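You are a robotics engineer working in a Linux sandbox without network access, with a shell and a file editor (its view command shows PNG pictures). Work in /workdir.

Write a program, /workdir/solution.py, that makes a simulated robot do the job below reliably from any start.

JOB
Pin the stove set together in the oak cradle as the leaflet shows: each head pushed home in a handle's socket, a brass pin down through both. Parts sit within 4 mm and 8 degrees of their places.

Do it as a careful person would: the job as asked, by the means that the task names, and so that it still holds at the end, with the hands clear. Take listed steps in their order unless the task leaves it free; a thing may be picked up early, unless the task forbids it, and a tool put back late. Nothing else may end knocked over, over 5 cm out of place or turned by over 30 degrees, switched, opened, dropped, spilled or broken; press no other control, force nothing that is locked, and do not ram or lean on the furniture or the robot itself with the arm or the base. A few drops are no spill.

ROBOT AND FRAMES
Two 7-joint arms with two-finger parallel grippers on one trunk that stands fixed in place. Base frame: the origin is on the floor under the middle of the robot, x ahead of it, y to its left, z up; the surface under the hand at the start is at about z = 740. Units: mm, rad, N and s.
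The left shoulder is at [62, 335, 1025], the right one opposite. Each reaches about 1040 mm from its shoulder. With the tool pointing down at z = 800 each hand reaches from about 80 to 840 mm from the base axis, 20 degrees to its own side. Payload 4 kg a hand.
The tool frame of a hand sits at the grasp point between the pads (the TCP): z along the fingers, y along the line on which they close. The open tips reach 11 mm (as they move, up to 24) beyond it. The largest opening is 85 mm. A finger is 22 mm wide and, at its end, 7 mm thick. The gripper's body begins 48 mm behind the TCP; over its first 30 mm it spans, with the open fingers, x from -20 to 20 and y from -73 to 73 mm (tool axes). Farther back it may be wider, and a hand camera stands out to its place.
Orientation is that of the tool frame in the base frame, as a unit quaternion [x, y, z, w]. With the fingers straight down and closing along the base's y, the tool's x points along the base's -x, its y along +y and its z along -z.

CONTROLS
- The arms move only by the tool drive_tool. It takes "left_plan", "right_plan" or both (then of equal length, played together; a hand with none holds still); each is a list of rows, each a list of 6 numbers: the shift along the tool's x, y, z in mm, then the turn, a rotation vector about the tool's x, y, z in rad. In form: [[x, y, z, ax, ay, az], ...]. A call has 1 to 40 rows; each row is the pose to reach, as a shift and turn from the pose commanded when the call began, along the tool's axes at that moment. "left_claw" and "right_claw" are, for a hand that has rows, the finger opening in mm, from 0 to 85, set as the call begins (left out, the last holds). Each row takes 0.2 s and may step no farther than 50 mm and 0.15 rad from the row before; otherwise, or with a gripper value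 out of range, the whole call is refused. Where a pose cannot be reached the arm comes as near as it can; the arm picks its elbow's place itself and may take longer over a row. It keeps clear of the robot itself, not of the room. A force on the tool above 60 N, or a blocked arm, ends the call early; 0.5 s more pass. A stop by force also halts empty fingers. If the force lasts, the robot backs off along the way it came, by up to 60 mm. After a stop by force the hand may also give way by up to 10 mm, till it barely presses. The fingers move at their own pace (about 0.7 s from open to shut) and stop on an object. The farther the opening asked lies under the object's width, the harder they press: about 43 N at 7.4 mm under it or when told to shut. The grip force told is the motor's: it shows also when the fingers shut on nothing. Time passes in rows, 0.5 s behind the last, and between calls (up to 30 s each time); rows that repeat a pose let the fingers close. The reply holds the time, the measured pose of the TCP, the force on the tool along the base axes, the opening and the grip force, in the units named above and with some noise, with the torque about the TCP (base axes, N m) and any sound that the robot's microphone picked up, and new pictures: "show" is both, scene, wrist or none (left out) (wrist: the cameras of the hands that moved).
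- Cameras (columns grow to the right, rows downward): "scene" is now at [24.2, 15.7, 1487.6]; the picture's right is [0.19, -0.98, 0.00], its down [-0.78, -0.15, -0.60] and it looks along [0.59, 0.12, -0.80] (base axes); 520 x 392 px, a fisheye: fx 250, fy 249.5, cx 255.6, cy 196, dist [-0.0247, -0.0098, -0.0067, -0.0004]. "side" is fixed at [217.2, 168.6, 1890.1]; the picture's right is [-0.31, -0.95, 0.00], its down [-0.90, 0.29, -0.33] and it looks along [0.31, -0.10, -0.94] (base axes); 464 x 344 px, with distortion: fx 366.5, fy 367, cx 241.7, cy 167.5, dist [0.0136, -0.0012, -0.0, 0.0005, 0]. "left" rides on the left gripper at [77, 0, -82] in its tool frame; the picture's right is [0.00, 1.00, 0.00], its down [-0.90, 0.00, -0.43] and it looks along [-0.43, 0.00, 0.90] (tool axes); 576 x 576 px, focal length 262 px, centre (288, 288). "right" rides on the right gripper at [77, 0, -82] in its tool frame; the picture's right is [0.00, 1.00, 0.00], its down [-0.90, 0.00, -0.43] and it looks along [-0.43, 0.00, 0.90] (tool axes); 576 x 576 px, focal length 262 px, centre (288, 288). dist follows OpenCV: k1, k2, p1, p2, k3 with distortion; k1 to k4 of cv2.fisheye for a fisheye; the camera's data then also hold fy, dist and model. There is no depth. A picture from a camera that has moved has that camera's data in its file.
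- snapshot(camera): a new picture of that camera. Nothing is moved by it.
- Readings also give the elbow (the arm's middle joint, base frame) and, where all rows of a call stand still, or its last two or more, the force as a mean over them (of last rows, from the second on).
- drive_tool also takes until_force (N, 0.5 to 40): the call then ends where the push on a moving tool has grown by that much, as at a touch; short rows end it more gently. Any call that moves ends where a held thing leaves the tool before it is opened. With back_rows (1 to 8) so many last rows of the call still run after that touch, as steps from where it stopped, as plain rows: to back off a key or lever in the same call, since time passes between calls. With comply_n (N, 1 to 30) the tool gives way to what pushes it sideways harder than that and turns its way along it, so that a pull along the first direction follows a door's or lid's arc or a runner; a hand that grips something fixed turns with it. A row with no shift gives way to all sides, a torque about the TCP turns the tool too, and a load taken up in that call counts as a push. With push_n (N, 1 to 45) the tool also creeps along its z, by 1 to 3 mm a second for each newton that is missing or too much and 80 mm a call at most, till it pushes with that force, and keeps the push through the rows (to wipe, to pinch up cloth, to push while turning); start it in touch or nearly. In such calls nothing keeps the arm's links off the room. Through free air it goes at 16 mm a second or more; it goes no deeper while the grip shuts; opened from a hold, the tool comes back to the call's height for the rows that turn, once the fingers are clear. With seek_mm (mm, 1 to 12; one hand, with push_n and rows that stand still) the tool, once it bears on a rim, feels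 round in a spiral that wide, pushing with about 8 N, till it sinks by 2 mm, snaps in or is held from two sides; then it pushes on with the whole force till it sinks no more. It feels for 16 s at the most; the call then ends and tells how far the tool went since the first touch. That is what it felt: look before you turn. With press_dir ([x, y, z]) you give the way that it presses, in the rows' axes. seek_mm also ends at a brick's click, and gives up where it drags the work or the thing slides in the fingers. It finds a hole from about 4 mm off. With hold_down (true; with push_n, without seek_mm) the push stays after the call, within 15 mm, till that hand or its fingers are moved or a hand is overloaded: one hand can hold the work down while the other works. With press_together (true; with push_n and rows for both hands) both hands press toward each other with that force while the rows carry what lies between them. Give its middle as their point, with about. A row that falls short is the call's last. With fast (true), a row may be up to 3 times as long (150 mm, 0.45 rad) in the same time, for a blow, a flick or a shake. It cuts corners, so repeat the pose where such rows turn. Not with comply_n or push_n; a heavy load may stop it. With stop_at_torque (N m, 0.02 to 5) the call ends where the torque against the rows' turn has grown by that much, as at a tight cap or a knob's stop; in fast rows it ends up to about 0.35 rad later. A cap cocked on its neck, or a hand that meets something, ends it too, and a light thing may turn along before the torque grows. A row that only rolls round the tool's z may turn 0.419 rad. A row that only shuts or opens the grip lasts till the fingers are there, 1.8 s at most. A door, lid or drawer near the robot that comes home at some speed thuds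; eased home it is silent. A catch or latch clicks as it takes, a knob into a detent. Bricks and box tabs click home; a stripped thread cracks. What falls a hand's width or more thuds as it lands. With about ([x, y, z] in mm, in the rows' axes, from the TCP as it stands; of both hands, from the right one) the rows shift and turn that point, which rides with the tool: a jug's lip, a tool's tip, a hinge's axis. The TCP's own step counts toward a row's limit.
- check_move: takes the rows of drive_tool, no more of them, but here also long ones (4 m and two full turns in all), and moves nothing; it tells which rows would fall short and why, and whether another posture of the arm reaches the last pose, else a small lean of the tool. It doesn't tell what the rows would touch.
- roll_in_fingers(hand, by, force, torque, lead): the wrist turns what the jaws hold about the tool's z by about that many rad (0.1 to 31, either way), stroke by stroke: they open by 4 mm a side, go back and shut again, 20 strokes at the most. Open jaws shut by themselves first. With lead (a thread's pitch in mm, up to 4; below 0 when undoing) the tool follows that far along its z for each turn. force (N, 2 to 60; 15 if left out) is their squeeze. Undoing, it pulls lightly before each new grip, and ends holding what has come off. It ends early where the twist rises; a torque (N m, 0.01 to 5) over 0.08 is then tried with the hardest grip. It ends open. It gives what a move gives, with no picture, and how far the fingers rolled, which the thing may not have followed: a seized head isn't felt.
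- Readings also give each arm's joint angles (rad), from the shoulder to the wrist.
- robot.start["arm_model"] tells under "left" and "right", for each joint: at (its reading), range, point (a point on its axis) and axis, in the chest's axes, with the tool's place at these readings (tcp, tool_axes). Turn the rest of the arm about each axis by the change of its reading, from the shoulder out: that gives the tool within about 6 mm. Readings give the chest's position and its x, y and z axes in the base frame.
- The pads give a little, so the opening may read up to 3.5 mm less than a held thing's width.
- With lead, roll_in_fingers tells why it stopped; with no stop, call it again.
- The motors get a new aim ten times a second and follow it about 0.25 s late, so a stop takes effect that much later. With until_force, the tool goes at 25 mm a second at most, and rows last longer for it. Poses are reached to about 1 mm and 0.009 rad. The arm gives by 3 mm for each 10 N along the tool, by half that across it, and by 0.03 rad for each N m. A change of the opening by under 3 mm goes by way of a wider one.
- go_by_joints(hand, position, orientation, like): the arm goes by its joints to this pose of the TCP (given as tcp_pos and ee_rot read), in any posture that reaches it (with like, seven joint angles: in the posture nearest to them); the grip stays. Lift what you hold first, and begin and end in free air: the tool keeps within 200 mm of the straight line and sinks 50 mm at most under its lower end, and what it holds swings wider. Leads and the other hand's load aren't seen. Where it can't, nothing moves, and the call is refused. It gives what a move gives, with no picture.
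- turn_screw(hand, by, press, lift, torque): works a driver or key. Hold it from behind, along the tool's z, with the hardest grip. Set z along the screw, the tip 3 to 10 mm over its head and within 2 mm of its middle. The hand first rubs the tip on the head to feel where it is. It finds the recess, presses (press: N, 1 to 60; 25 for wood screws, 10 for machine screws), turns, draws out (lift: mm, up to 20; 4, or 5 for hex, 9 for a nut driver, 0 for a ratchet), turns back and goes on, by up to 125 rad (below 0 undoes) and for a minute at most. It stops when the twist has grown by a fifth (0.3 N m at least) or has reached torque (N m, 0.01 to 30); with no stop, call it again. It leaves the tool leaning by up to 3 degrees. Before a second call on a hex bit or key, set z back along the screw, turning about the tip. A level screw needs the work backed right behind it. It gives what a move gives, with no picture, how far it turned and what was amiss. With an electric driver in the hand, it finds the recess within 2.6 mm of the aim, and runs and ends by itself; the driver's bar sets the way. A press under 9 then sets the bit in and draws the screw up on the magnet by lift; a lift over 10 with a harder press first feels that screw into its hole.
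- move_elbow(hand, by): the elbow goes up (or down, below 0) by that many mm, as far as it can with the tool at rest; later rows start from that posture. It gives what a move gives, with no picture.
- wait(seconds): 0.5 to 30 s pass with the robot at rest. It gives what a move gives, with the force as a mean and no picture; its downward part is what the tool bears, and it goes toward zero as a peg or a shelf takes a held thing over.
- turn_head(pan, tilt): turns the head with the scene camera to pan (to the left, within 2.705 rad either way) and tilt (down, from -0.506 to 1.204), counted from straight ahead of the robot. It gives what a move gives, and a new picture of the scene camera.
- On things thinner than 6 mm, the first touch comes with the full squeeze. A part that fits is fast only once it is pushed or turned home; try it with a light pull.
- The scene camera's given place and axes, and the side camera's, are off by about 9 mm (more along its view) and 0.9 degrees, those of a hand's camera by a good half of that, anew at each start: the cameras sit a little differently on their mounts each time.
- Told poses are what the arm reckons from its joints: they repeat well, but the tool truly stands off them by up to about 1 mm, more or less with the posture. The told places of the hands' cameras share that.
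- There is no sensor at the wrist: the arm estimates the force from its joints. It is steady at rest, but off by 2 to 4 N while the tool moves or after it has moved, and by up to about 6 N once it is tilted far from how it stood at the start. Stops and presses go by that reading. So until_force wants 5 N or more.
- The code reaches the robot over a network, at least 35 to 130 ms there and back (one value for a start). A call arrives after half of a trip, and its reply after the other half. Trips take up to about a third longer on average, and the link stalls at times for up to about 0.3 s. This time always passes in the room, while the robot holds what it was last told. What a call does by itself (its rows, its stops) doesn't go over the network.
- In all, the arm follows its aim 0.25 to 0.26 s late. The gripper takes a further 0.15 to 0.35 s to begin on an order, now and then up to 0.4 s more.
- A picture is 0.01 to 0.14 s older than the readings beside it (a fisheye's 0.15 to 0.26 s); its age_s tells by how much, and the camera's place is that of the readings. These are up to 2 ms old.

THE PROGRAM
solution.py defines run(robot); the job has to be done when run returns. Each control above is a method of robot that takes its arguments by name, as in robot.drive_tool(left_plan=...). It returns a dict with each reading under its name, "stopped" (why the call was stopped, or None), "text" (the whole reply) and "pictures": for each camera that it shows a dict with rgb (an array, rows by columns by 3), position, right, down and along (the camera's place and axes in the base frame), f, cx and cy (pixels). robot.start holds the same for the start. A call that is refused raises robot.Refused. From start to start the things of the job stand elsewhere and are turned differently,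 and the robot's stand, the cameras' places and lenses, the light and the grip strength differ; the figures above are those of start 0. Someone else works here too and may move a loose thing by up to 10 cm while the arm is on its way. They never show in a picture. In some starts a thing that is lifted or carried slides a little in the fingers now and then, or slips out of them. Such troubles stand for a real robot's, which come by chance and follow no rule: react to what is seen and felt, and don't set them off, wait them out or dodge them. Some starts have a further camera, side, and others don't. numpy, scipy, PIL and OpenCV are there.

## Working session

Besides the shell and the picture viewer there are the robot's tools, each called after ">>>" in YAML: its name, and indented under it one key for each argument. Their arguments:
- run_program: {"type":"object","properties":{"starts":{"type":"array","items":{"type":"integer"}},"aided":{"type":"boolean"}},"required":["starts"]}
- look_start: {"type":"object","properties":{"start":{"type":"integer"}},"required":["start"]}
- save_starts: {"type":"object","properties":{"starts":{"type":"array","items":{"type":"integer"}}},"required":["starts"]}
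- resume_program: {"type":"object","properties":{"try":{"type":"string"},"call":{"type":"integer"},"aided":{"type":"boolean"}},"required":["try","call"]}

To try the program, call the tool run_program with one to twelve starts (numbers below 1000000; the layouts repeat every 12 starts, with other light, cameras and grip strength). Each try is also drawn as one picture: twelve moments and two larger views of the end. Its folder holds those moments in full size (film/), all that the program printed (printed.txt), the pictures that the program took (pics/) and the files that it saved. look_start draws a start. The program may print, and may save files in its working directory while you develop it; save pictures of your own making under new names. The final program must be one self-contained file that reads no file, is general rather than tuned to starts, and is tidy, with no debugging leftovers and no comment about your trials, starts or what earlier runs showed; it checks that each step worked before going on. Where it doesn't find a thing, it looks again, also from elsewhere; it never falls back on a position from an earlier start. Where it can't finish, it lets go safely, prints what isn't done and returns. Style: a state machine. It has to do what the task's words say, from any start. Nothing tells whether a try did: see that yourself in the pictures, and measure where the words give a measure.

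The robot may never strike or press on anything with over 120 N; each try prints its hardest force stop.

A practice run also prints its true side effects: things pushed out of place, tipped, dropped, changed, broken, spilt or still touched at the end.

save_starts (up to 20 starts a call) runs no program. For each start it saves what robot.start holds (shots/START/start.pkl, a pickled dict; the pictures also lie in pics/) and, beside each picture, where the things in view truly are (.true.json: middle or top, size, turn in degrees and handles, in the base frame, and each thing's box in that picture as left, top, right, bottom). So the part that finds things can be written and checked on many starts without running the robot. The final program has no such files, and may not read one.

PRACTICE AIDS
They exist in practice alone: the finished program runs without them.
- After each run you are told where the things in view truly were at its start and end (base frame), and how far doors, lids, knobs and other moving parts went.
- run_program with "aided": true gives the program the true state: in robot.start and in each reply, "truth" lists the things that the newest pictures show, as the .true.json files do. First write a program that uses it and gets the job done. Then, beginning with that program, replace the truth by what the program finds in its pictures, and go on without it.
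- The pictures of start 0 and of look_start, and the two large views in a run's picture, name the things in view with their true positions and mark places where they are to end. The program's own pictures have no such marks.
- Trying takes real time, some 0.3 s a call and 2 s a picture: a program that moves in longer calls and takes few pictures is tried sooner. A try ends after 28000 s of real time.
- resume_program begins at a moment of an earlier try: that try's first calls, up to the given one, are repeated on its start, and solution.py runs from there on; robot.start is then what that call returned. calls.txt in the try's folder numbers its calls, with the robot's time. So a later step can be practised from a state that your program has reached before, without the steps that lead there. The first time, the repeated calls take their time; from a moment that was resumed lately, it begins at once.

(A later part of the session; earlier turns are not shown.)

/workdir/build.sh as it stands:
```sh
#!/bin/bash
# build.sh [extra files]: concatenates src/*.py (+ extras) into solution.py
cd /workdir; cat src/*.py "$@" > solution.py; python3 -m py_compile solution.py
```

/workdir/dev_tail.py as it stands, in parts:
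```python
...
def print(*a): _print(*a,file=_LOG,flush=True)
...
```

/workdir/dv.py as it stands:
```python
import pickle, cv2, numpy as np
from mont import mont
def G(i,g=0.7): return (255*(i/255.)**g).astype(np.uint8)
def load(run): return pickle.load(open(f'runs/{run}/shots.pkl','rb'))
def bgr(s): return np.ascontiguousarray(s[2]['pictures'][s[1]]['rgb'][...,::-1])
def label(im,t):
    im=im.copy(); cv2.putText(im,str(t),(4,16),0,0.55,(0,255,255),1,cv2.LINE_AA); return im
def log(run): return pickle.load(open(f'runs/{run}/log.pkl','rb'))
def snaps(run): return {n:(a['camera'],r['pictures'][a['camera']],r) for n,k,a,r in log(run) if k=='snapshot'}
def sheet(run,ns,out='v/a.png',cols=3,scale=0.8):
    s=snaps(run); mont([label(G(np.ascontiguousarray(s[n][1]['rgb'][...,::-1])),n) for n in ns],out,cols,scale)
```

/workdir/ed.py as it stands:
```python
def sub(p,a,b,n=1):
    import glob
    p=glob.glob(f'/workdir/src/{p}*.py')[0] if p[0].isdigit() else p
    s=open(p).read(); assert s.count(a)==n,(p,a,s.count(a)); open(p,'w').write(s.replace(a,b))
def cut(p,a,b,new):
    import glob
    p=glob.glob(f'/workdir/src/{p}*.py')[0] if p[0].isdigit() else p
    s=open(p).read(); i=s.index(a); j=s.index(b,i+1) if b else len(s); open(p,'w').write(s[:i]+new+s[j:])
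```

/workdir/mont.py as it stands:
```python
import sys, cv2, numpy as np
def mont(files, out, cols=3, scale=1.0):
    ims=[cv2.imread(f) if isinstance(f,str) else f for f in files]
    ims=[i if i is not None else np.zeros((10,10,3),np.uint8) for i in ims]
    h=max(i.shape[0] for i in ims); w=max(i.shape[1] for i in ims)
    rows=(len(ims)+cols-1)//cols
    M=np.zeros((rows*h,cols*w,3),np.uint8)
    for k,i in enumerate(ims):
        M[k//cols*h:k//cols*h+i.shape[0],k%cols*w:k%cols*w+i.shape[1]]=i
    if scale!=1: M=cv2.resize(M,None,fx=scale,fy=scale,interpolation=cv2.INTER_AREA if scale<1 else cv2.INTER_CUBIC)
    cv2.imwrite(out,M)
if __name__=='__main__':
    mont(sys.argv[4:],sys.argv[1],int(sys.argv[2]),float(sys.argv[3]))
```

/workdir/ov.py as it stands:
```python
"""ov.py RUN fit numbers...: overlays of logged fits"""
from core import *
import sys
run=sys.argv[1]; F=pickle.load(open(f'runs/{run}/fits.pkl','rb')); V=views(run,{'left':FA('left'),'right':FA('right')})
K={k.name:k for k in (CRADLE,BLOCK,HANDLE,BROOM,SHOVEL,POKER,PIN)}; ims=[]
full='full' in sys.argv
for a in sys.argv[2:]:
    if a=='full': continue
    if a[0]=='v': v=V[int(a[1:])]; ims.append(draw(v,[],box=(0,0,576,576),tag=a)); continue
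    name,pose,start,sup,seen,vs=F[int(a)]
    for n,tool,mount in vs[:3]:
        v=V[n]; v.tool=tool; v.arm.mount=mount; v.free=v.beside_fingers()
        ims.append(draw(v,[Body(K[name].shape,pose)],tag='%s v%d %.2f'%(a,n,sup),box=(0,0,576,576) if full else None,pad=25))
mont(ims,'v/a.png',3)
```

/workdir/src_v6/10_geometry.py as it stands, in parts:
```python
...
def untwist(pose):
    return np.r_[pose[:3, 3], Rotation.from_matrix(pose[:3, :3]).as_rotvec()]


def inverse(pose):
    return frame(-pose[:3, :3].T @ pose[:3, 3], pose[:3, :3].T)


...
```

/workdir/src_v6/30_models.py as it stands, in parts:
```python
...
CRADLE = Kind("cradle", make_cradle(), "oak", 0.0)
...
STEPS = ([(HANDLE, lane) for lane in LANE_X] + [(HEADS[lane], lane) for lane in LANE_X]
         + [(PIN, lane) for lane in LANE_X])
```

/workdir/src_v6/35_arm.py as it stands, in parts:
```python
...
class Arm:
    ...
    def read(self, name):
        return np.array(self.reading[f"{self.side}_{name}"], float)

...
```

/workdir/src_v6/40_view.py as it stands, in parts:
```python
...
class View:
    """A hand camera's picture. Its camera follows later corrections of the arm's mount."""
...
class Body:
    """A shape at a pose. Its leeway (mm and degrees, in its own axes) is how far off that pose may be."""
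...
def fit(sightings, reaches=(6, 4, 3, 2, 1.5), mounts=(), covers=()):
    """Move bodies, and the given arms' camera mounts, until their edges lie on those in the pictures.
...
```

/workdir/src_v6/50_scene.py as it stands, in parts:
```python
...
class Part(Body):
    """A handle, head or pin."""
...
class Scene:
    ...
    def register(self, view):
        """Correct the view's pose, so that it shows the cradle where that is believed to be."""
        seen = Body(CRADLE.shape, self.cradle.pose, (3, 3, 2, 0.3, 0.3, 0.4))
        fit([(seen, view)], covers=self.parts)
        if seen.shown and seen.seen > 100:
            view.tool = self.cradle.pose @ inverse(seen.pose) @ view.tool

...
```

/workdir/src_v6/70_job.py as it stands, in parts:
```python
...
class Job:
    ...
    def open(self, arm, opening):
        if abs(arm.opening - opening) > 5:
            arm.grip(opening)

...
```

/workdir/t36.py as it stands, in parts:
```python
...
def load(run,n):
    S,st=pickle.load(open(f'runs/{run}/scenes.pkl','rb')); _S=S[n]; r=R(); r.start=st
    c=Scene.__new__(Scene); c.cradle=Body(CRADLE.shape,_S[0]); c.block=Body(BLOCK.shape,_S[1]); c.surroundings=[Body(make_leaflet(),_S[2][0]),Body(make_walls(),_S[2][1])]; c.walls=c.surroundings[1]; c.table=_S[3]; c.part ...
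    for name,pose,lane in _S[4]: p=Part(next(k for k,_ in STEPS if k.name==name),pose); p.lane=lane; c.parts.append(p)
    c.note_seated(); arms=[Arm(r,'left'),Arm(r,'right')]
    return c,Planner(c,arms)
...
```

>>> run_program:
  starts: [48,49,50,51,52,53,54,55,56,57,58,59]

```text
start 48: the program ran to its end; ended at 659 s after 298 calls; force stops 0; side effects: none; picture: runs/027_start48/film.png
truly, at the start (base frame, mm): socket handle middle [696.0, -196.0, 751.0], turned 2.0 degrees; poker head middle [433.0, 380.0, 749.0], turned -72.0 degrees; brass pin middle [512.0, -226.0, 770.0], turned -90.0 degrees; socket handle middle [677.0, -272.0, 751.0], turned -6.0 degrees; shovel head middle [629.0, 377.0, 752.0], turned -86.0 degrees; brass pin middle [512.0, -269.0, 771.0], turned -90.0 degrees; socket handle middle [604.0, -382.0, 751.0], turned -5.0 degrees; stove broom head middle [802.0, 537.0, 752.0], turned -87.0 degrees; brass pin middle [513.0, -314.0, 771.0], turned -90.0 degrees; stove set leaflet middle [929.0, 60.0, 873.0], turned -90.0 degrees
truly, at the end (base frame, mm): socket handle middle [638.0, -7.0, 786.0], turned -90.0 degrees; poker head middle [568.0, 164.0, 785.0], turned -90.0 degrees; brass pin middle [555.0, 88.0, 788.0], turned -60.0 degrees; socket handle middle [555.0, -7.0, 786.0], turned -90.0 degrees; shovel head middle [639.0, 161.0, 785.0], turned -90.0 degrees; brass pin middle [638.0, 88.0, 788.0], turned -61.0 degrees; socket handle middle [742.0, -7.0, 786.0], turned -90.0 degrees; stove broom head middle [743.0, 164.0, 785.0], turned -90.0 degrees; brass pin middle [742.0, 88.0, 788.0], turned -61.0 degrees
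['The stove set is pinned together.\n'] calls 298

start 49: the program ran to its end; ended at 657 s after 292 calls; force stops 0; side effects: none; picture: runs/027_start49/film.png
truly, at the start (base frame, mm): socket handle middle [674.0, -198.0, 751.0], turned -3.0 degrees; poker head middle [522.0, 345.0, 749.0], turned -86.0 degrees; brass pin middle [512.0, -226.0, 770.0], turned -90.0 degrees; socket handle middle [663.0, -262.0, 751.0], turned 0.0 degrees; shovel head middle [627.0, 386.0, 752.0], turned -93.0 degrees; brass pin middle [512.0, -269.0, 771.0], turned -90.0 degrees; socket handle middle [777.0, -344.0, 751.0], turned -10.0 degrees; stove broom head middle [881.0, 406.0, 752.0], turned 137.0 degrees; brass pin middle [513.0, -314.0, 771.0], turned -90.0 degrees
truly, at the end (base frame, mm): socket handle middle [638.0, -7.0, 786.0], turned -90.0 degrees; poker head middle [568.0, 164.0, 785.0], turned -90.0 degrees; socket handle middle [742.0, -7.0, 786.0], turned -90.0 degrees; shovel head middle [638.0, 161.0, 785.0], turned -90.0 degrees; socket handle middle [555.0, -6.0, 786.0], turned -90.0 degrees; stove broom head middle [744.0, 163.0, 785.0], turned -91.0 degrees
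['The stove set is pinned together.\n'] calls 292

start 50: the program ran to its end; ended at 778 s after 347 calls; force stops 0; side effects: none; picture: runs/027_start50/film.png
truly, at the start (base frame, mm): socket handle middle [656.0, -124.0, 751.0], turned 5.0 degrees; poker head middle [471.0, 400.0, 749.0], turned -106.0 degrees; brass pin middle [512.0, -176.0, 770.0], turned -90.0 degrees; socket handle middle [742.0, -235.0, 751.0], turned 1.0 degrees; shovel head middle [644.0, 421.0, 752.0], turned -69.0 degrees; brass pin middle [512.0, -219.0, 771.0], turned -90.0 degrees; socket handle middle [648.0, -346.0, 751.0], turned -1.0 degrees; stove broom head middle [803.0, 520.0, 752.0], turned -87.0 degrees; brass pin middle [513.0, -264.0, 771.0], turned -90.0 degrees
truly, at the end (base frame, mm): socket handle middle [742.0, 44.0, 786.0], turned -90.0 degrees; poker head middle [568.0, 214.0, 785.0], turned -90.0 degrees; brass pin middle [743.0, 139.0, 788.0], turned -60.0 degrees; socket handle middle [555.0, 44.0, 786.0], turned -90.0 degrees; shovel head middle [638.0, 211.0, 785.0], turned -90.0 degrees; brass pin middle [637.0, 138.0, 788.0], turned 27.0 degrees; socket handle middle [638.0, 44.0, 786.0], turned -90.0 degrees; stove broom head middle [743.0, 214.0, 785.0], turned -90.0 degrees; brass pin middle [556.0, 138.0, 788.0], turned 64.0 degrees
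['The stove set is pinned together.\n'] calls 347

start 51: the program ran to its end; ended at 579 s after 271 calls; force stops 0; side effects: none; picture: runs/027_start51/film.png
truly, at the start (base frame, mm): socket handle middle [698.0, -159.0, 751.0], turned 2.0 degrees; poker head middle [673.0, 318.0, 749.0], turned -120.0 degrees; brass pin middle [562.0, -226.0, 770.0], turned -90.0 degrees; socket handle middle [753.0, -240.0, 751.0], turned 5.0 degrees; shovel head middle [445.0, 220.0, 752.0], turned 55.0 degrees; brass pin middle [562.0, -269.0, 771.0], turned -90.0 degrees; socket handle middle [717.0, -364.0, 751.0], turned 5.0 degrees; stove broom head middle [856.0, 516.0, 752.0], turned -10.0 degrees; brass pin middle [563.0, -314.0, 771.0], turned -90.0 degrees
truly, at the end (base frame, mm): socket handle middle [792.0, -6.0, 786.0], turned -90.0 degrees; poker head middle [618.0, 164.0, 785.0], turned -90.0 degrees; brass pin middle [606.0, 89.0, 788.0], turned -60.0 degrees; socket handle middle [605.0, -6.0, 786.0], turned -90.0 degrees; shovel head middle [688.0, 161.0, 785.0], turned -90.0 degrees; brass pin middle [689.0, 88.0, 788.0], turned -62.0 degrees; socket handle middle [688.0, -6.0, 786.0], turned -90.0 degrees; stove broom head middle [794.0, 164.0, 785.0], turned -91.0 degrees; brass pin middle [791.0, 88.0, 788.0], turned -46.0 degrees
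['The stove set is pinned together.\n'] calls 271

start 52: the program ran to its end; ended at 844 s after 367 calls; force stops 0; side effects: none; picture: runs/027_start52/film.png
truly, at the start (base frame, mm): socket handle middle [604.0, -116.0, 751.0], turned -8.0 degrees; poker head middle [481.0, 338.0, 749.0], turned -81.0 degrees; brass pin middle [512.0, -176.0, 770.0], turned -90.0 degrees; socket handle middle [674.0, -219.0, 751.0], turned 2.0 degrees; shovel head middle [368.0, 222.0, 752.0], turned 87.0 degrees; brass pin middle [512.0, -219.0, 771.0], turned -90.0 degrees; socket handle middle [586.0, -336.0, 751.0], turned 4.0 degrees; stove broom head middle [754.0, 537.0, 752.0], turned -12.0 degrees; brass pin middle [513.0, -264.0, 771.0], turned -90.0 degrees
truly, at the end (base frame, mm): socket handle middle [555.0, 44.0, 786.0], turned -90.0 degrees; poker head middle [567.0, 214.0, 785.0], turned -89.0 degrees; brass pin middle [556.0, 138.0, 788.0], turned -90.0 degrees; socket handle middle [638.0, 43.0, 786.0], turned -90.0 degrees; shovel head middle [638.0, 211.0, 785.0], turned -90.0 degrees; brass pin middle [639.0, 138.0, 788.0], turned -90.0 degrees; socket handle middle [742.0, 43.0, 786.0], turned -90.0 degrees; stove broom head middle [744.0, 214.0, 785.0], turned -91.0 degrees; brass pin middle [742.0, 138.0, 788.0], turned -60.0 degrees
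['The stove set is pinned together.\n'] calls 367

start 53: the program ran to its end; ended at 513 s after 243 calls; force stops 0; side effects: none; picture: runs/027_start53/film.png
truly, at the start (base frame, mm): socket handle middle [700.0, -186.0, 751.0], turned 6.0 degrees; poker head middle [506.0, 417.0, 749.0], turned -81.0 degrees; brass pin middle [512.0, -226.0, 770.0], turned -90.0 degrees; socket handle middle [678.0, -266.0, 751.0], turned 4.0 degrees; shovel head middle [389.0, 444.0, 752.0], turned -94.0 degrees; brass pin middle [512.0, -269.0, 771.0], turned -90.0 degrees; socket handle middle [784.0, -361.0, 751.0], turned -17.0 degrees; stove broom head middle [752.0, 362.0, 752.0], turned 93.0 degrees; brass pin middle [513.0, -314.0, 771.0], turned -90.0 degrees
truly, at the end (base frame, mm): socket handle middle [742.0, -6.0, 786.0], turned -90.0 degrees; poker head middle [568.0, 164.0, 785.0], turned -90.0 degrees; brass pin middle [556.0, 88.0, 788.0], turned -61.0 degrees; socket handle middle [639.0, -6.0, 786.0], turned -90.0 degrees; shovel head middle [639.0, 161.0, 785.0], turned -90.0 degrees; brass pin middle [638.0, 87.0, 788.0], turned -60.0 degrees; socket handle middle [556.0, -6.0, 786.0], turned -90.0 degrees; stove broom head middle [742.0, 165.0, 785.0], turned -90.0 degrees; brass pin middle [743.0, 88.0, 788.0], turned -120.0 degrees
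['The stove set is pinned together.\n'] calls 243

start 54: the program ran to its end; ended at 567 s after 269 calls; force stops 0; side effects: none; picture: runs/027_start54/film.png
truly, at the start (base frame, mm): socket handle middle [698.0, -115.0, 751.0], turned -8.0 degrees; poker head middle [454.0, 379.0, 749.0], turned -92.0 degrees; brass pin middle [512.0, -176.0, 770.0], turned -90.0 degrees; socket handle middle [674.0, -206.0, 751.0], turned -1.0 degrees; shovel head middle [625.0, 477.0, 752.0], turned -90.0 degrees; brass pin middle [512.0, -219.0, 771.0], turned -90.0 degrees; socket handle middle [599.0, -319.0, 751.0], turned -5.0 degrees; stove broom head middle [825.0, 481.0, 752.0], turned -18.0 degrees; brass pin middle [513.0, -264.0, 771.0], turned -90.0 degrees
truly, at the end (base frame, mm): socket handle middle [742.0, 44.0, 786.0], turned -90.0 degrees; poker head middle [567.0, 214.0, 785.0], turned -90.0 degrees; socket handle middle [555.0, 44.0, 786.0], turned -90.0 degrees; shovel head middle [638.0, 212.0, 785.0], turned -90.0 degrees; socket handle middle [638.0, 44.0, 786.0], turned -90.0 degrees; stove broom head middle [741.0, 213.0, 785.0], turned -90.0 degrees
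['The stove set is pinned together.\n'] calls 269

start 55: the program ran to its end; ended at 572 s after 275 calls; force stops 0; side effects: none; picture: runs/027_start55/film.png
truly, at the start (base frame, mm): socket handle middle [693.0, -260.0, 751.0], turned 6.0 degrees; poker head middle [678.0, 232.0, 749.0], turned -59.0 degrees; brass pin middle [562.0, -326.0, 770.0], turned -90.0 degrees; socket handle middle [704.0, -347.0, 751.0], turned -10.0 degrees; shovel head middle [440.0, 123.0, 752.0], turned 8.0 degrees; brass pin middle [562.0, -370.0, 771.0], turned -90.0 degrees; socket handle middle [752.0, -477.0, 751.0], turned -16.0 degrees; stove broom head middle [931.0, 372.0, 752.0], turned 37.0 degrees; brass pin middle [563.0, -414.0, 771.0], turned -90.0 degrees
truly, at the end (base frame, mm): socket handle middle [792.0, -106.0, 786.0], turned -90.0 degrees; poker head middle [617.0, 64.0, 785.0], turned -90.0 degrees; brass pin middle [605.0, -12.0, 788.0], turned -60.0 degrees; socket handle middle [688.0, -106.0, 786.0], turned -90.0 degrees; shovel head middle [688.0, 61.0, 785.0], turned -90.0 degrees; brass pin middle [689.0, -12.0, 788.0], turned -62.0 degrees; socket handle middle [605.0, -107.0, 786.0], turned -90.0 degrees; stove broom head middle [793.0, 64.0, 785.0], turned -91.0 degrees; brass pin middle [793.0, -13.0, 788.0], turned -62.0 degrees
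['The stove set is pinned together.\n'] calls 275

start 56: the program ran to its end; ended at 676 s after 342 calls; force stops 0; side effects: none; picture: runs/027_start56/film.png
truly, at the start (base frame, mm): socket handle middle [698.0, -107.0, 751.0], turned 1.0 degrees; poker head middle [410.0, 448.0, 749.0], turned -114.0 degrees; brass pin middle [512.0, -176.0, 770.0], turned -90.0 degrees; socket handle middle [772.0, -182.0, 751.0], turned 4.0 degrees; shovel head middle [631.0, 465.0, 752.0], turned -92.0 degrees; brass pin middle [512.0, -219.0, 771.0], turned -90.0 degrees; socket handle middle [743.0, -278.0, 751.0], turned 10.0 degrees; stove broom head middle [859.0, 493.0, 752.0], turned 153.0 degrees; brass pin middle [513.0, -264.0, 771.0], turned -90.0 degrees
truly, at the end (base frame, mm): socket handle middle [742.0, 44.0, 786.0], turned -90.0 degrees; poker head middle [567.0, 214.0, 785.0], turned -90.0 degrees; socket handle middle [555.0, 44.0, 786.0], turned -90.0 degrees; shovel head middle [639.0, 211.0, 785.0], turned -90.0 degrees; socket handle middle [638.0, 44.0, 786.0], turned -90.0 degrees; stove broom head middle [743.0, 213.0, 785.0], turned -91.0 degrees
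['The stove set is pinned together.\n'] calls 342

start 57: the program ran to its end; ended at 645 s after 301 calls; force stops 0; side effects: none; picture: runs/027_start57/film.png
truly, at the start (base frame, mm): socket handle middle [672.0, -175.0, 751.0], turned -1.0 degrees; poker head middle [494.0, 437.0, 749.0], turned -77.0 degrees; brass pin middle [512.0, -226.0, 770.0], turned -90.0 degrees; socket handle middle [724.0, -258.0, 751.0], turned -10.0 degrees; shovel head middle [673.0, 272.0, 752.0], turned -7.0 degrees; brass pin middle [512.0, -269.0, 771.0], turned -90.0 degrees; socket handle middle [694.0, -365.0, 751.0], turned 9.0 degrees; stove broom head middle [883.0, 424.0, 752.0], turned -67.0 degrees; brass pin middle [513.0, -314.0, 771.0], turned -90.0 degrees; stove set leaflet middle [929.0, 60.0, 873.0], turned -90.0 degrees
truly, at the end (base frame, mm): socket handle middle [742.0, -6.0, 786.0], turned -90.0 degrees; poker head middle [568.0, 164.0, 785.0], turned -90.0 degrees; brass pin middle [556.0, 88.0, 788.0], turned -120.0 degrees; socket handle middle [638.0, -6.0, 786.0], turned -90.0 degrees; shovel head middle [638.0, 161.0, 785.0], turned -90.0 degrees; brass pin middle [637.0, 88.0, 788.0], turned -120.0 degrees; socket handle middle [555.0, -7.0, 786.0], turned -90.0 degrees; stove broom head middle [743.0, 164.0, 785.0], turned -92.0 degrees; brass pin middle [741.0, 89.0, 788.0], turned -120.0 degrees
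['The stove set is pinned together.\n'] calls 301

start 58: the program ran to its end; ended at 598 s after 280 calls; force stops 0; side effects: none; picture: runs/027_start58/film.png
truly, at the start (base frame, mm): socket handle middle [624.0, -162.0, 751.0], turned 4.0 degrees; poker head middle [536.0, 326.0, 749.0], turned -68.0 degrees; brass pin middle [562.0, -226.0, 770.0], turned -90.0 degrees; socket handle middle [732.0, -282.0, 751.0], turned -1.0 degrees; shovel head middle [709.0, 450.0, 752.0], turned -99.0 degrees; brass pin middle [562.0, -270.0, 771.0], turned -90.0 degrees; socket handle middle [714.0, -390.0, 751.0], turned -3.0 degrees; stove broom head middle [920.0, 502.0, 752.0], turned 35.0 degrees; brass pin middle [563.0, -314.0, 771.0], turned -90.0 degrees
truly, at the end (base frame, mm): socket handle middle [792.0, -6.0, 786.0], turned -90.0 degrees; poker head middle [617.0, 164.0, 785.0], turned -90.0 degrees; socket handle middle [605.0, -6.0, 786.0], turned -90.0 degrees; shovel head middle [688.0, 161.0, 785.0], turned -90.0 degrees; socket handle middle [688.0, -7.0, 786.0], turned -90.0 degrees; stove broom head middle [794.0, 164.0, 785.0], turned -91.0 degrees
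['The stove set is pinned together.\n'] calls 280

start 59: the program ran to its end; ended at 610 s after 259 calls; force stops 0; side effects: none; picture: runs/027_start59/film.png
truly, at the start (base frame, mm): socket handle middle [661.0, -205.0, 751.0], turned -2.0 degrees; poker head middle [516.0, 356.0, 749.0], turned -91.0 degrees; brass pin middle [512.0, -276.0, 770.0], turned -90.0 degrees; socket handle middle [748.0, -307.0, 751.0], turned -3.0 degrees; shovel head middle [657.0, 378.0, 752.0], turned -90.0 degrees; brass pin middle [512.0, -319.0, 771.0], turned -90.0 degrees; socket handle middle [761.0, -428.0, 751.0], turned 13.0 degrees; stove broom head middle [793.0, 387.0, 752.0], turned 105.0 degrees; brass pin middle [513.0, -364.0, 771.0], turned -90.0 degrees
truly, at the end (base frame, mm): socket handle middle [742.0, -56.0, 786.0], turned -90.0 degrees; poker head middle [567.0, 114.0, 785.0], turned -90.0 degrees; brass pin middle [555.0, 38.0, 788.0], turned -119.0 degrees; socket handle middle [555.0, -56.0, 786.0], turned -90.0 degrees; shovel head middle [639.0, 111.0, 785.0], turned -90.0 degrees; brass pin middle [639.0, 38.0, 788.0], turned -120.0 degrees; socket handle middle [638.0, -56.0, 786.0], turned -90.0 degrees; stove broom head middle [742.0, 114.0, 785.0], turned -90.0 degrees; brass pin middle [741.0, 38.0, 788.0], turned -119.0 degrees
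['The stove set is pinned together.\n'] calls 259
```

```bash
cd /workdir; python3 sm.py 027 short | sed -E 's/#[0-9]+:choose>INSPECT insp/I/g; s/\|rHA ok//g; s/\|rPI ok//g; s/\|l(SH|PO|BR) ok//g; s/calls.*//' | cut -c1-600; grep -l "REFUSED\|Traceback\|failed:" runs/027_*/dev.txt; grep -h "STOP" runs/027_*/dev.txt | grep -v "left the tool" | cut -c1-150
```

```text
027_start48 S0.71  |rHA STOP59(left tool) search  |rHA [-1.4,0.6,3.4] |lBR STOP131(left tool) snd131 search    I |rPI #239:insert>LINE_UP ok   I OK 
027_start49 S0.94    |lBR*stage  |lBR #142:grip>INSERT ok   I    #275:choose>INSPECT the broom head in the broom lane has to be looked for again the pin in the broom lane has to be looked for again insp #280:choose>SEARCH search OK 
027_start50 S0.79    |lBR  |lSH #122:descend>SEARCH search   I |rPI STOP198(left tool) search |rPI STOP230(left tool) search |lPI*stage  |rPI(c5.5) ok |rPI(c6.8) ok I OK 
027_start51 S0.84 |rHA(c5.5) ok   |lBR(c4.8) [-3.4,0.8,1.3] |lBR #125:grip>INSERT [0.5,0.5,3.5] |lPO*stage   I    I OK 
027_start52 S0.90 |rHA STOP35(left tool) search |rHA STOP58(left tool) search |rHA*stage #89:check>SEARCH search  |rHA STOP133(left tool) snd133 search |rHA STOP155(left tool) search      I    I OK 
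027_start53 S0.92       I    I OK 
027_start54 S0.78 |rHA(c4.5) ok   |lBR #104:descend>SEARCH search    I    I OK 
027_start55 S0.84 |rHA(c4.5) ok   |lBR*stage |lBR(c4.1) ok |lPO*stage   I    I OK 
027_start56 S0.77 |rHA(c4.9) ok   |lBR*stage |lBR*stage |lBR #133:insert>LINE_UP #143:insert>LINE_UP #145:line_up>PUT_ASIDE #146:put_aside>CARRY  |lSH #190:insert>LINE_UP #192:line_up>PUT_ASIDE #199:put_aside>LOWER [-44.5,5.2,7.7]  |lPO #247:insert>LINE_UP ok I    I OK 
027_start57 S0.85    |lSH*stage |lBR(c6) [0.7,0.1,4.2] |lSH #141:descend>SEARCH search   I |rPI #232:insert>LINE_UP ok   I OK 
027_start58 S0.88 |rHA(c5.1) ok |rHA STOP56(left tool) search   |lBR*stage #117:descend>SEARCH search |lBR(c5.8) ok   I    I OK 
027_start59 S0.75 |rHA [-0.6,0.6,3.4]   |lBR |lBR(c5.6) [-1.2,0.2,3.6]   I    I OK 
```

```bash
cd /workdir && grep "survey>" runs/027_start56/dev.txt | cut -c1-200; sed -n '/^#11[0-9]-.*APPROACH/,/^#26/p' runs/027_start56/dev.txt | cut -c1-150 | grep -v "x[45]$" | head -100
```

```text
#1-25 survey>CHOOSE [637.9, 138.2, 739.1][-0.1, 0.0, -0.0] 0.77 ['[-0.1,2.1,2.5,0.6,0.2,0.2]', '[-2.1,3.4,4.5,-0.1,0.5,-0.4]'] parts 9 cpu11
#114-113 choose>APPROACH l broom head->broom c1.0 w26 p0 r5 sw0 o44 at [760.2, 464.4, 752.5][-91.0, -0.3, 0.7] cpu1
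     fit#40 bro v117 0.80/246 [0.5,0.0,0.1,0.2,-0.6,0.2]
     fit#41 bro v121 0.79/150 [-0.7,-0.3,0.2,-0.0,0.1,0.2]
#122-122 grip>CARRY w27.2 cpu0
     fit#42 bro v125 0.86/93 [0.2,-0.9,0.7,-0.4,-0.7,-0.6]
     fit#43 han v125 0.84/79 [-0.3,-0.3,0.5,0.2,0.0,0.2]
     fit#44 bro v127 0.86/86 [-2.3,-0.1,3.0,-0.2,-3.8,-0.1]
     fit#45 han v127 0.76/63 [1.0,-0.7,0.9,-0.4,0.0,-0.0]
     fit#46 bro v129 0.85/79 [0.9,-0.2,1.2,-0.2,-0.8,0.0]
     fit#47 han v129 0.78/58 [1.1,0.2,0.2,0.0,0.0,0.1]
     fit#48 bro v131 0.79/73 [0.6,-0.2,0.9,-0.0,-1.0,-0.1]
     fit#49 han v131 0.71/58 [0.8,0.4,0.2,0.2,0.0,0.0]
#125-132 line_up>INSERT hold [-0.9,-1.2,5.8,-0.9,-6.3,-0.8] drift [0.0,0.0,0.0,0.0,0.0,0.0] cpu3
#133-134 insert>LINE_UP [-42.3,-0.8,0.9,0.0,0.9,-0.4] F[-2.0, -1.0, -1.0] cpu0
     fit#50 bro v135 0.75/77 [-1.0,-1.0,0.4,0.3,-0.9,-1.0]
     fit#51 han v135 0.79/58 [1.0,0.3,0.8,0.1,0.0,0.0]
     fit#52 bro v137 0.79/75 [-0.1,-0.6,0.3,0.3,0.3,-0.3]
     fit#53 han v137 0.69/54 [0.2,0.5,0.7,-0.2,0.0,-0.1]
     fit#54 bro v139 0.80/74 [0.2,0.3,-0.5,0.4,0.1,0.0]
     fit#55 han v139 0.71/56 [-0.8,0.4,0.1,-0.3,-0.0,-0.1]
     fit#56 bro v141 0.80/65 [4.8,0.0,0.6,-0.1,-0.7,-0.2]
     fit#57 han v141 0.77/56 [0.4,0.5,0.3,-0.1,0.0,-0.1]
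#135-142 line_up>INSERT hold [2.9,-2.6,7.1,0.1,-7.6,-2.2] drift [0.0,0.0,0.0,0.0,0.0,-0.0] cpu4
#143-144 insert>LINE_UP [-39.8,0.2,0.3,0.2,0.8,0.0] F[0.0, -4.0, -1.0] cpu0
     fit#58 bro v145 0.84/74 [-5.0,0.0,-0.2,-0.0,0.2,0.0]
     fit#59 han v145 0.69/54 [-1.1,-0.4,0.1,-0.2,-0.0,0.1]
#145-145 line_up>PUT_ASIDE hold [-2.0,-2.4,6.2,0.1,-7.5,-2.2] drift [1.3,1.0,-1.3,-0.1,0.1,0.4] cpu1
#146-145 put_aside>CARRY l broom head->[760.0, 420.0, 752.3][-135.0, 0.0, 0.0] c0.0 w26 p-8 r5 sw8 o44 at [742.8, 181.9, 784.3][-89.8, 1.0, 0.2] cpu2
#146-147 carry>SET_DOWN  cpu0
     fit#60 bro v148 0.83/94 [-1.9,-0.5,-1.4,-0.4,1.6,0.2]
#148-150 set_down>RELEASE [0.1,-0.0,1.8,0.2,0.1,-0.1] F[-0.0, -0.0, 1.0] cpu0
     fit#61 bro v154 0.80/248 [1.2,0.3,0.1,-0.0,-0.6,-0.6]
#155-154 choose>APPROACH l broom head->broom c1.5 w26 p-5 r5 sw0 o44 at [759.3, 418.9, 752.4][-135.7, -0.6, -0.0] cpu1
     fit#62 bro v156 0.85/248 [-0.2,0.2,0.1,0.0,0.1,0.4]
     fit#63 bro v160 0.74/149 [-0.6,0.0,0.2,0.1,0.1,-0.5]
#161-161 grip>CARRY w27.2 cpu0
     fit#64 bro v164 0.83/92 [0.1,-1.4,1.1,0.1,-0.4,-0.9]
     fit#65 han v164 0.78/69 [-0.6,-0.3,0.1,0.2,0.0,0.1]
     fit#66 bro v166 0.85/92 [-0.3,0.0,-0.4,-0.2,0.3,-0.1]
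     fit#67 han v166 0.76/58 [0.5,0.4,-0.0,-0.1,0.0,0.1]
     fit#68 bro v168 0.83/71 [0.3,0.4,0.8,-0.1,-0.7,0.0]
     fit#69 han v168 0.76/58 [-0.9,-0.5,-0.0,0.2,-0.0,0.2]
#164-168 line_up>INSERT hold [0.2,-1.0,1.5,-0.2,-0.8,-1.0] drift [1.1,0.7,-0.9,-0.0,0.0,0.3] cpu2
#169-169 insert>RELEASE [-1.1,1.6,-0.4,-0.1,1.8,0.8] F[-1.0, 2.0, -3.0] cpu0
     fit#70 han v173 0.85/124 [-0.2,-1.1,0.1,-0.5,-0.0,-0.5]
     fit#71 bro v173 0.75/149 [0.1,0.7,0.0,0.9,-0.2,-0.8]
#173-173 check>CHOOSE [0.9, 0.1, 0.3] cpu1
the broom head sits in the broom lane
#174-173 choose>APPROACH l shovel head->shovel c0.0 w13 p0 r0 sw0 o31 at [628.0, 390.3, 751.4][-92.4, -0.4, -0.3] cpu2
     fit#72 sho v177 0.79/274 [-3.1,-0.9,0.3,0.8,0.2,0.1]
     fit#73 sho v181 0.73/151 [-0.5,-0.2,0.3,-0.2,0.0,0.2]
#182-182 grip>CARRY w14.1 cpu0
     fit#74 sho v185 0.84/105 [-0.4,-0.4,2.5,0.4,-0.4,-0.4]
     fit#75 han v185 0.82/68 [-1.1,-0.3,0.1,0.2,0.0,0.1]
     fit#76 sho v187 0.89/105 [0.3,0.0,0.2,0.3,-0.1,0.2]
     fit#77 han v187 0.70/50 [1.8,-0.1,0.1,-0.0,0.0,-0.0]
     fit#78 sho v189 0.85/105 [-0.3,-0.2,-0.1,0.1,0.1,0.0]
     fit#79 han v189 0.60/48 [2.0,0.0,0.2,-0.0,0.0,-0.0]
#185-189 line_up>INSERT hold [-0.3,-0.5,2.6,0.7,-0.4,-0.1] drift [0.0,0.0,0.0,0.0,-0.0,0.0] cpu1
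#190-191 insert>LINE_UP [-40.9,0.4,2.3,0.2,0.8,-0.1] F[1.0, -3.0, 3.0] cpu0
     fit#80 sho v192 0.90/105 [-3.6,0.2,-3.6,0.2,1.3,-0.2]
     fit#81 han v192 0.64/50 [2.2,-0.2,0.2,0.0,0.0,-0.0]
     fit#82 sho v194 0.91/105 [0.2,-0.3,-0.1,0.1,0.0,0.1]
     fit#83 han v194 0.62/50 [-1.2,0.2,0.0,0.2,0.0,-0.0]
     fit#84 sho v196 0.79/97 [-1.1,-0.1,-0.0,0.6,5.2,0.4]
     fit#85 han v196 0.60/53 [1.9,0.2,0.1,0.0,0.0,-0.1]
     fit#86 sho v198 0.72/81 [0.4,0.2,-4.5,0.1,7.5,-0.3]
     fit#87 han v198 0.55/58 [2.0,-0.1,0.1,-0.2,0.0,0.1]
#192-198 line_up>PUT_ASIDE hold [-4.9,-0.3,-5.7,1.8,13.6,0.1] drift [0.0,0.0,0.0,0.0,0.0,0.0] cpu3
#199-198 put_aside>LOWER  cpu3
     fit#88 han v203 0.82/124 [-0.7,-0.3,0.1,0.1,-0.1,0.1]
     fit#89 sho v203 0.58/274 [-1.2,1.1,-0.6,1.9,-0.8,0.4]
#203-203 check>CHOOSE [-44.5, 5.2, 7.7] cpu1
#204-203 choose>APPROACH l shovel head->shovel c0.0 w13 p0 r0 sw0 o31 at [637.8, 182.1, 780.1][-90.5, 7.5, 1.3] cpu1
     fit#90 sho v205 0.78/262 [-1.7,1.1,-9.7,-1.7,6.6,0.5]
     fit#91 sho v209 0.77/128 [-0.7,-0.5,-0.9,0.4,0.7,-0.4]
     fit#92 sho v211 0.80/121 [0.5,-0.1,-0.6,0.0,0.2,0.2]
#212-212 grip>CARRY w14.1 cpu0
     fit#93 sho v215 0.84/105 [-2.8,-0.5,-1.5,0.7,0.0,-0.3]
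     fit#94 han v215 0.82/68 [-1.1,-0.3,0.1,0.3,0.0,0.1]
     fit#95 sho v217 0.90/105 [0.1,0.3,0.2,0.2,-0.1,0.1]
     fit#96 han v217 0.69/54 [0.5,-0.1,0.1,-0.1,0.0,0.0]
     fit#97 sho v219 0.93/92 [0.0,-0.4,-0.2,-0.1,0.1,-0.1]
     fit#98 han v219 0.77/52 [0.4,-0.3,0.6,0.5,0.0,0.0]
     fit#99 sho v221 0.88/105 [-0.1,-0.0,0.1,0.0,-0.0,0.2]
     fit#100 han v221 0.63/52 [2.2,0.2,0.1,-0.0,0.0,-0.0]
#215-222 line_up>INSERT hold [-2.8,-0.6,-1.4,0.9,-0.0,-0.1] drift [-0.0,0.0,-0.0,0.0,0.0,0.0] cpu2
#223-223 insert>RELEASE [0.8,0.7,0.3,-0.0,1.6,0.2] F[2.0, 1.0, -5.0] cpu0
     fit#101 han v227 0.84/98 [-0.6,-0.7,0.5,-0.0,-0.0,-0.4]
     fit#102 sho v227 0.82/184 [3.6,0.3,-0.4,0.3,-0.0,-0.5]
#227-227 check>CHOOSE [0.8, 0.9, 0.3] cpu0
the shovel head sits in the shovel lane
#228-227 choose>APPROACH l poker head->poker c0.0 w11 p0 r0 sw0 o29 at [367.5, 382.9, 752.8][-113.2, -3.9, -2.2] cpu3
     fit#103 pok v231 0.83/271 [-2.2,-1.4,0.1,1.4,0.8,-0.7]
     fit#104 pok v235 0.71/188 [-0.7,0.1,0.2,0.1,-0.2,0.0]
#236-236 grip>CARRY w12.0 cpu0
     fit#105 pok v239 0.85/137 [0.1,0.0,0.8,0.6,-0.3,0.2]
     fit#106 han v239 0.81/70 [-0.6,0.5,0.1,0.3,0.0,0.5]
     fit#107 pok v241 0.91/135 [0.1,-0.4,0.8,0.4,-0.3,-0.2]
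     fit#108 han v241 0.81/54 [-0.3,0.8,0.1,-0.1,0.0,0.0]
```

```bash
cd /workdir && cat core.py | head -30; cat > t38.py <<'E'
import sys
from t36 import *
from dv import log
run=sys.argv[1]; ns=[int(a) for a in sys.argv[2:]]
S,st=pickle.load(open(f'runs/{run}/scenes.pkl','rb'))
F=pickle.load(open(f'runs/{run}/fits.pkl','rb'))
L={n:(a,r) for n,k,a,r in log(run) if k=='snapshot'}
for n in ns:
    m=max(k for k in S if k<=n); c,P=load(run,m); a,r=L[n]; side=a['camera']; arm=[x for x in P.arms if x.side==side][0]
    arm.mount,arm.table_colour=S[m][5][side]
    v=View(r['pictures'][side],arm,r[side+'_grip_width'])
    held=[f for f in F if f[5][0][0]==n and len(f[5])==1 and f[0]!='handle']
    covers=[p for p in c.parts if not held or p.kind.name!=held[0][0]]+[Part(next(k for k,_ in STEPS if k.name==f[0]),f[1]) for f in held[:1]]
    seen=Body(CRADLE.shape,c.cradle.pose,(3,3,2,0.3,0.3,0.4)); fit([(seen,v)],covers=covers)
    x=untwist(inverse(seen.pose)@c.cradle.pose); print(n,seen.seen,round(seen.support,2),x[:3].round(1),np.degrees(x[3:]).round(2))
E
python3 t38.py 027_start56 125 127 129 135 141 145 164 166 168 185 187 189 192 215 221 | grep -v sits
```

```text
"""dev: loads the sources and gives helpers"""
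import glob
from dv import *
for _f in sorted(glob.glob('/workdir/src/*.py')): exec(compile(open(_f).read(),_f,'exec'))
class FA:
    def __init__(s,side,six=None):
        s.side=side; s.mount=CAMERA_IN_TOOL@(twist(np.array(six)) if six is not None else np.eye(4))
def arms0():
    x=np.load('cal0.npy'); return {'left':FA('left',x[:6]),'right':FA('right',x[7:13])}
def views(run,arms):
    out={}; w={'left':85,'right':85}
    for n,k,a,r in log(run):
        for s in w:
            if s+'_grip_width' in r: w[s]=r[s+'_grip_width']
        if k=='snapshot' and a['camera'] in w: out[n]=View(r['pictures'][a['camera']],arms[a['camera']],w[a['camera']]); out[n].truth=r.get('truth')
    return out
def draw(view,bodies,box=None,size=460,pad=15,mask=False,covers=(),tag=None):
    px=[b.outline(view,[o for o in list(bodies)+list(covers) if o is not b and o.shape.maskable])[1] for b in bodies]; uv=np.concatenate(px) if px else np.zeros((0,2))
    if box is None and len(uv):
        c=(uv.min(0)+uv.max(0))/2; h=min((uv.max(0)-uv.min(0)).max()/2+pad,287); c=np.clip(c,h,575-h); box=(*(c-h).astype(int),*(c+h).astype(int))
    if box is None: box=(0,0,576,576)
    im=view.image[...,::-1].clip(0,255).copy()
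    if mask: im[view.free==0]=im[view.free==0]*0.7+(0,0,60)
    z=size/max(box[2]-box[0],box[3]-box[1])
    im=cv2.resize(G(im[box[1]:box[3],box[0]:box[2]]),None,fx=z,fy=z,interpolation=cv2.INTER_CUBIC)
    for p in ((uv-box[:2]+0.5)*z-0.5): cv2.circle(im,tuple(np.round(p*16).astype(int).tolist()),14,(255,80,0),-1,cv2.LINE_AA,4)
    return label(im,tag) if tag is not None else im
def show(T):
    e=Rotation.from_matrix(T[:3,:3]).as_euler('ZYX',degrees=True); return 'p%s ypr%s'%(T[:3,3].round(1).tolist(),e.round(1).tolist())
def truth_bodies(s):Traceback (most recent call last):
  File "/workdir/t38.py", line 11, in <module>
    v=View(r['pictures'][side],arm,r[side+'_grip_width'])
                                   ~^^^^^^^^^^^^^^^^^^^^
KeyError: 'left_grip_width'
```

```bash
cd /workdir && python3 - <<'E'
s=open('t38.py').read()
s=s.replace("L={n:(a,r) for n,k,a,r in log(run) if k=='snapshot'}","""L={};w={'left_grip_width':85,'right_grip_width':85}
for n,k,a,r in log(run):
    w={k2:r.get(k2,w[k2]) for k2 in w}
    if k=='snapshot': L[n]=(a,{**r,**w})""")
open('t38.py','w').write(s)
E
python3 t38.py 027_start56 125 127 129 135 141 145 164 166 168 185 187 189 192 215 221 | grep -v sits; python3 ov.py 027_start56 74 76 77 80 84 86
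```

```text
Traceback (most recent call last):
  File "/workdir/t38.py", line 14, in <module>
    v=View(r['pictures'][side],arm,r[side+'_grip_width'])
  File "/workdir/solution.py", line 1948, in _vinit
    def _vinit(s,*a): _vi(s,*a); s.n=RB.n
                                     ^^^^
AttributeError: 'NoneType' object has no attribute 'n'
```

View /workdir/v/a.png

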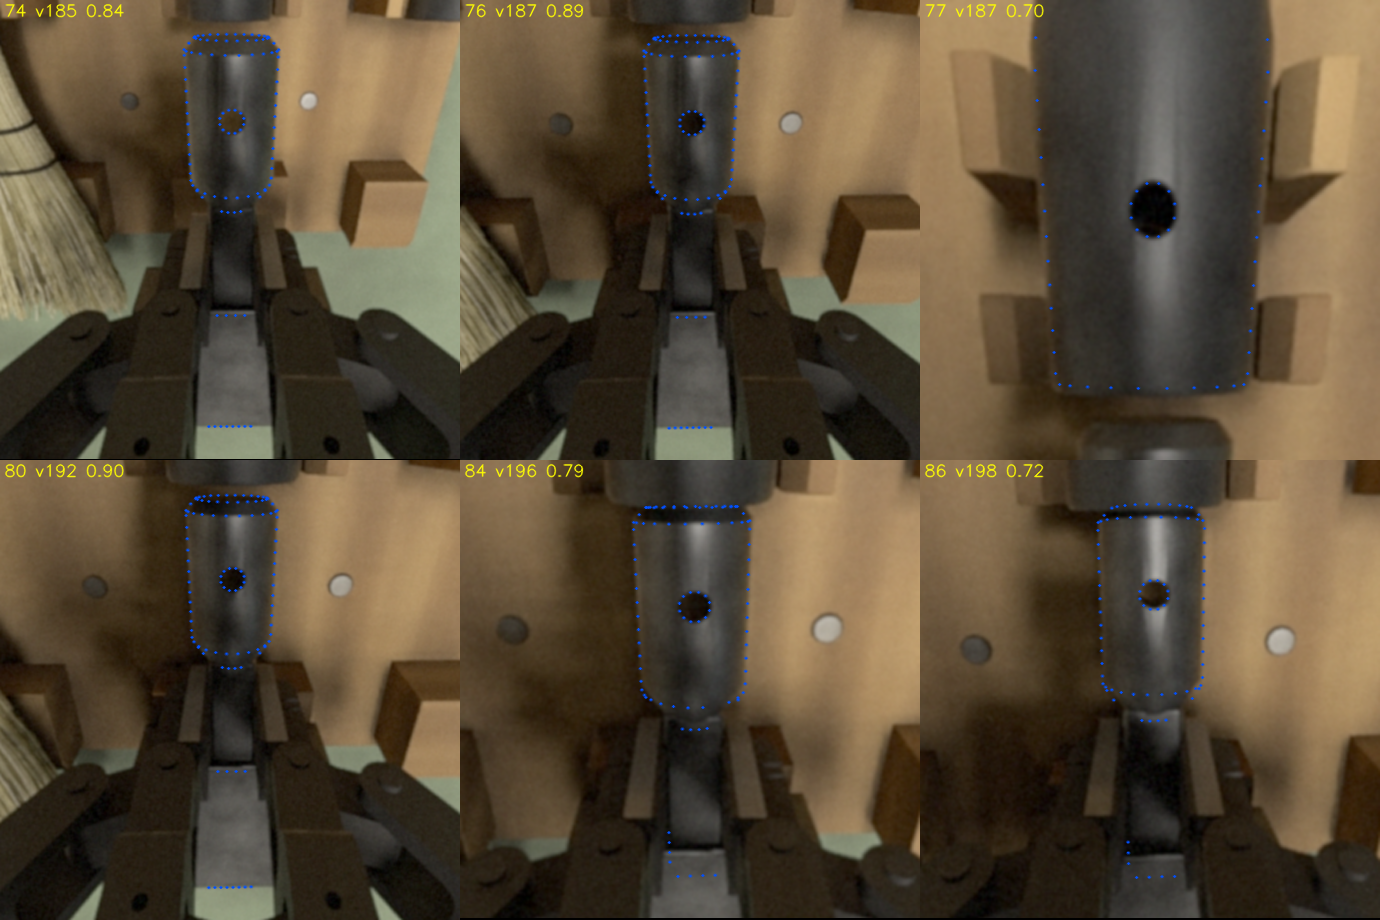

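```bash
cd /workdir && ./build.sh && python3 t38.py 027_start56 125 127 129 135 141 145 164 166 168 185 187 189 192 215 221 | grep -v sits; echo; grep -h "line_up>INSERT" runs/02[457]_*/dev.txt | grep -c "drift \[-\?0.0,-\?0.0,-\?0.0"; grep -h "line_up>INSERT" runs/02[457]_*/dev.txt | wc -l;  grep "line_up>INSERT" runs/02[457]_*/dev.txt | grep  "drift \[-\?0.0,-\?0.0,-\?0.0" | cut -d/ -f2 | uniq -c | tr '\n' ' '
```

```text
125 390 0.86 [ 0.8 -2.  -0.5] [0.22 0.11 0.05]
127 289 0.56 [ 0.9 -2.5 -1. ] [0.06 0.02 0.26]
129 246 0.49 [ 0.7 -2.  -1.1] [0.02 0.1  0.29]
135 217 0.62 [ 0.8 -2.1 -1.3] [0.13 0.08 0.4 ]
141 208 0.53 [ 1.1 -1.4 -1.4] [0.1  0.05 0.4 ]
145 205 0.61 [ 0.9 -1.9 -1.1] [0.08 0.07 0.34]
164 370 0.9 [ 0.9 -2.7 -0.6] [0.23 0.16 0.02]
166 282 0.49 [ 1.  -1.7 -1.4] [0.09 0.01 0.38]
168 221 0.54 [ 0.7 -1.7 -0.9] [0.02 0.02 0.3 ]
185 477 0.83 [ 0.2 -2.4 -1.2] [ 0.36  0.12 -0.01]
187 360 0.53 [ 0.3 -1.4 -1.4] [-0.02  0.13  0.31]
189 304 0.5 [ 0.5 -1.3 -1.4] [-0.02  0.05  0.37]
192 319 0.55 [ 0.2 -1.7 -1.5] [-0.08  0.1   0.41]
215 468 0.84 [ 0.4 -2.6 -1.1] [0.3  0.12 0.01]
221 327 0.52 [ 0.5 -1.7 -1.3] [0.03 0.07 0.33]

7
259
      1 025_start27       6 027_start56 
```

```bash
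cd /workdir && python3 - <<'E'
from ed import *
sub('50','        if seen.shown and seen.seen > 100:\n','        if seen.support > 0.38 and seen.seen > 100:      # flat light hides many of its edges\n')
E
./build.sh dev_tail.py; cat > s2.sh <<'E'
python3 sm.py $1 short | sed -E 's/#[0-9]+:choose>INSPECT insp/I/g; s/\|rHA(\(c[0-9.]+\))? ok//g; s/\|rPI ok//g; s/\|l(SH|PO|BR)(\(c[0-9.]+\))? ok//g; s/calls.*//; s/\(left tool\)//g; s/has to be looked for again/LFA/g; s/ +/ /g' | cut -c5-600; grep -l "REFUSED\|Traceback\|failed:" runs/$1_*/dev.txt; grep -h "STOP" runs/$1_*/dev.txt | grep -v "left the tool" | cut -c1-150
E
chmod +x s2.sh
```

```text
(no output)
```

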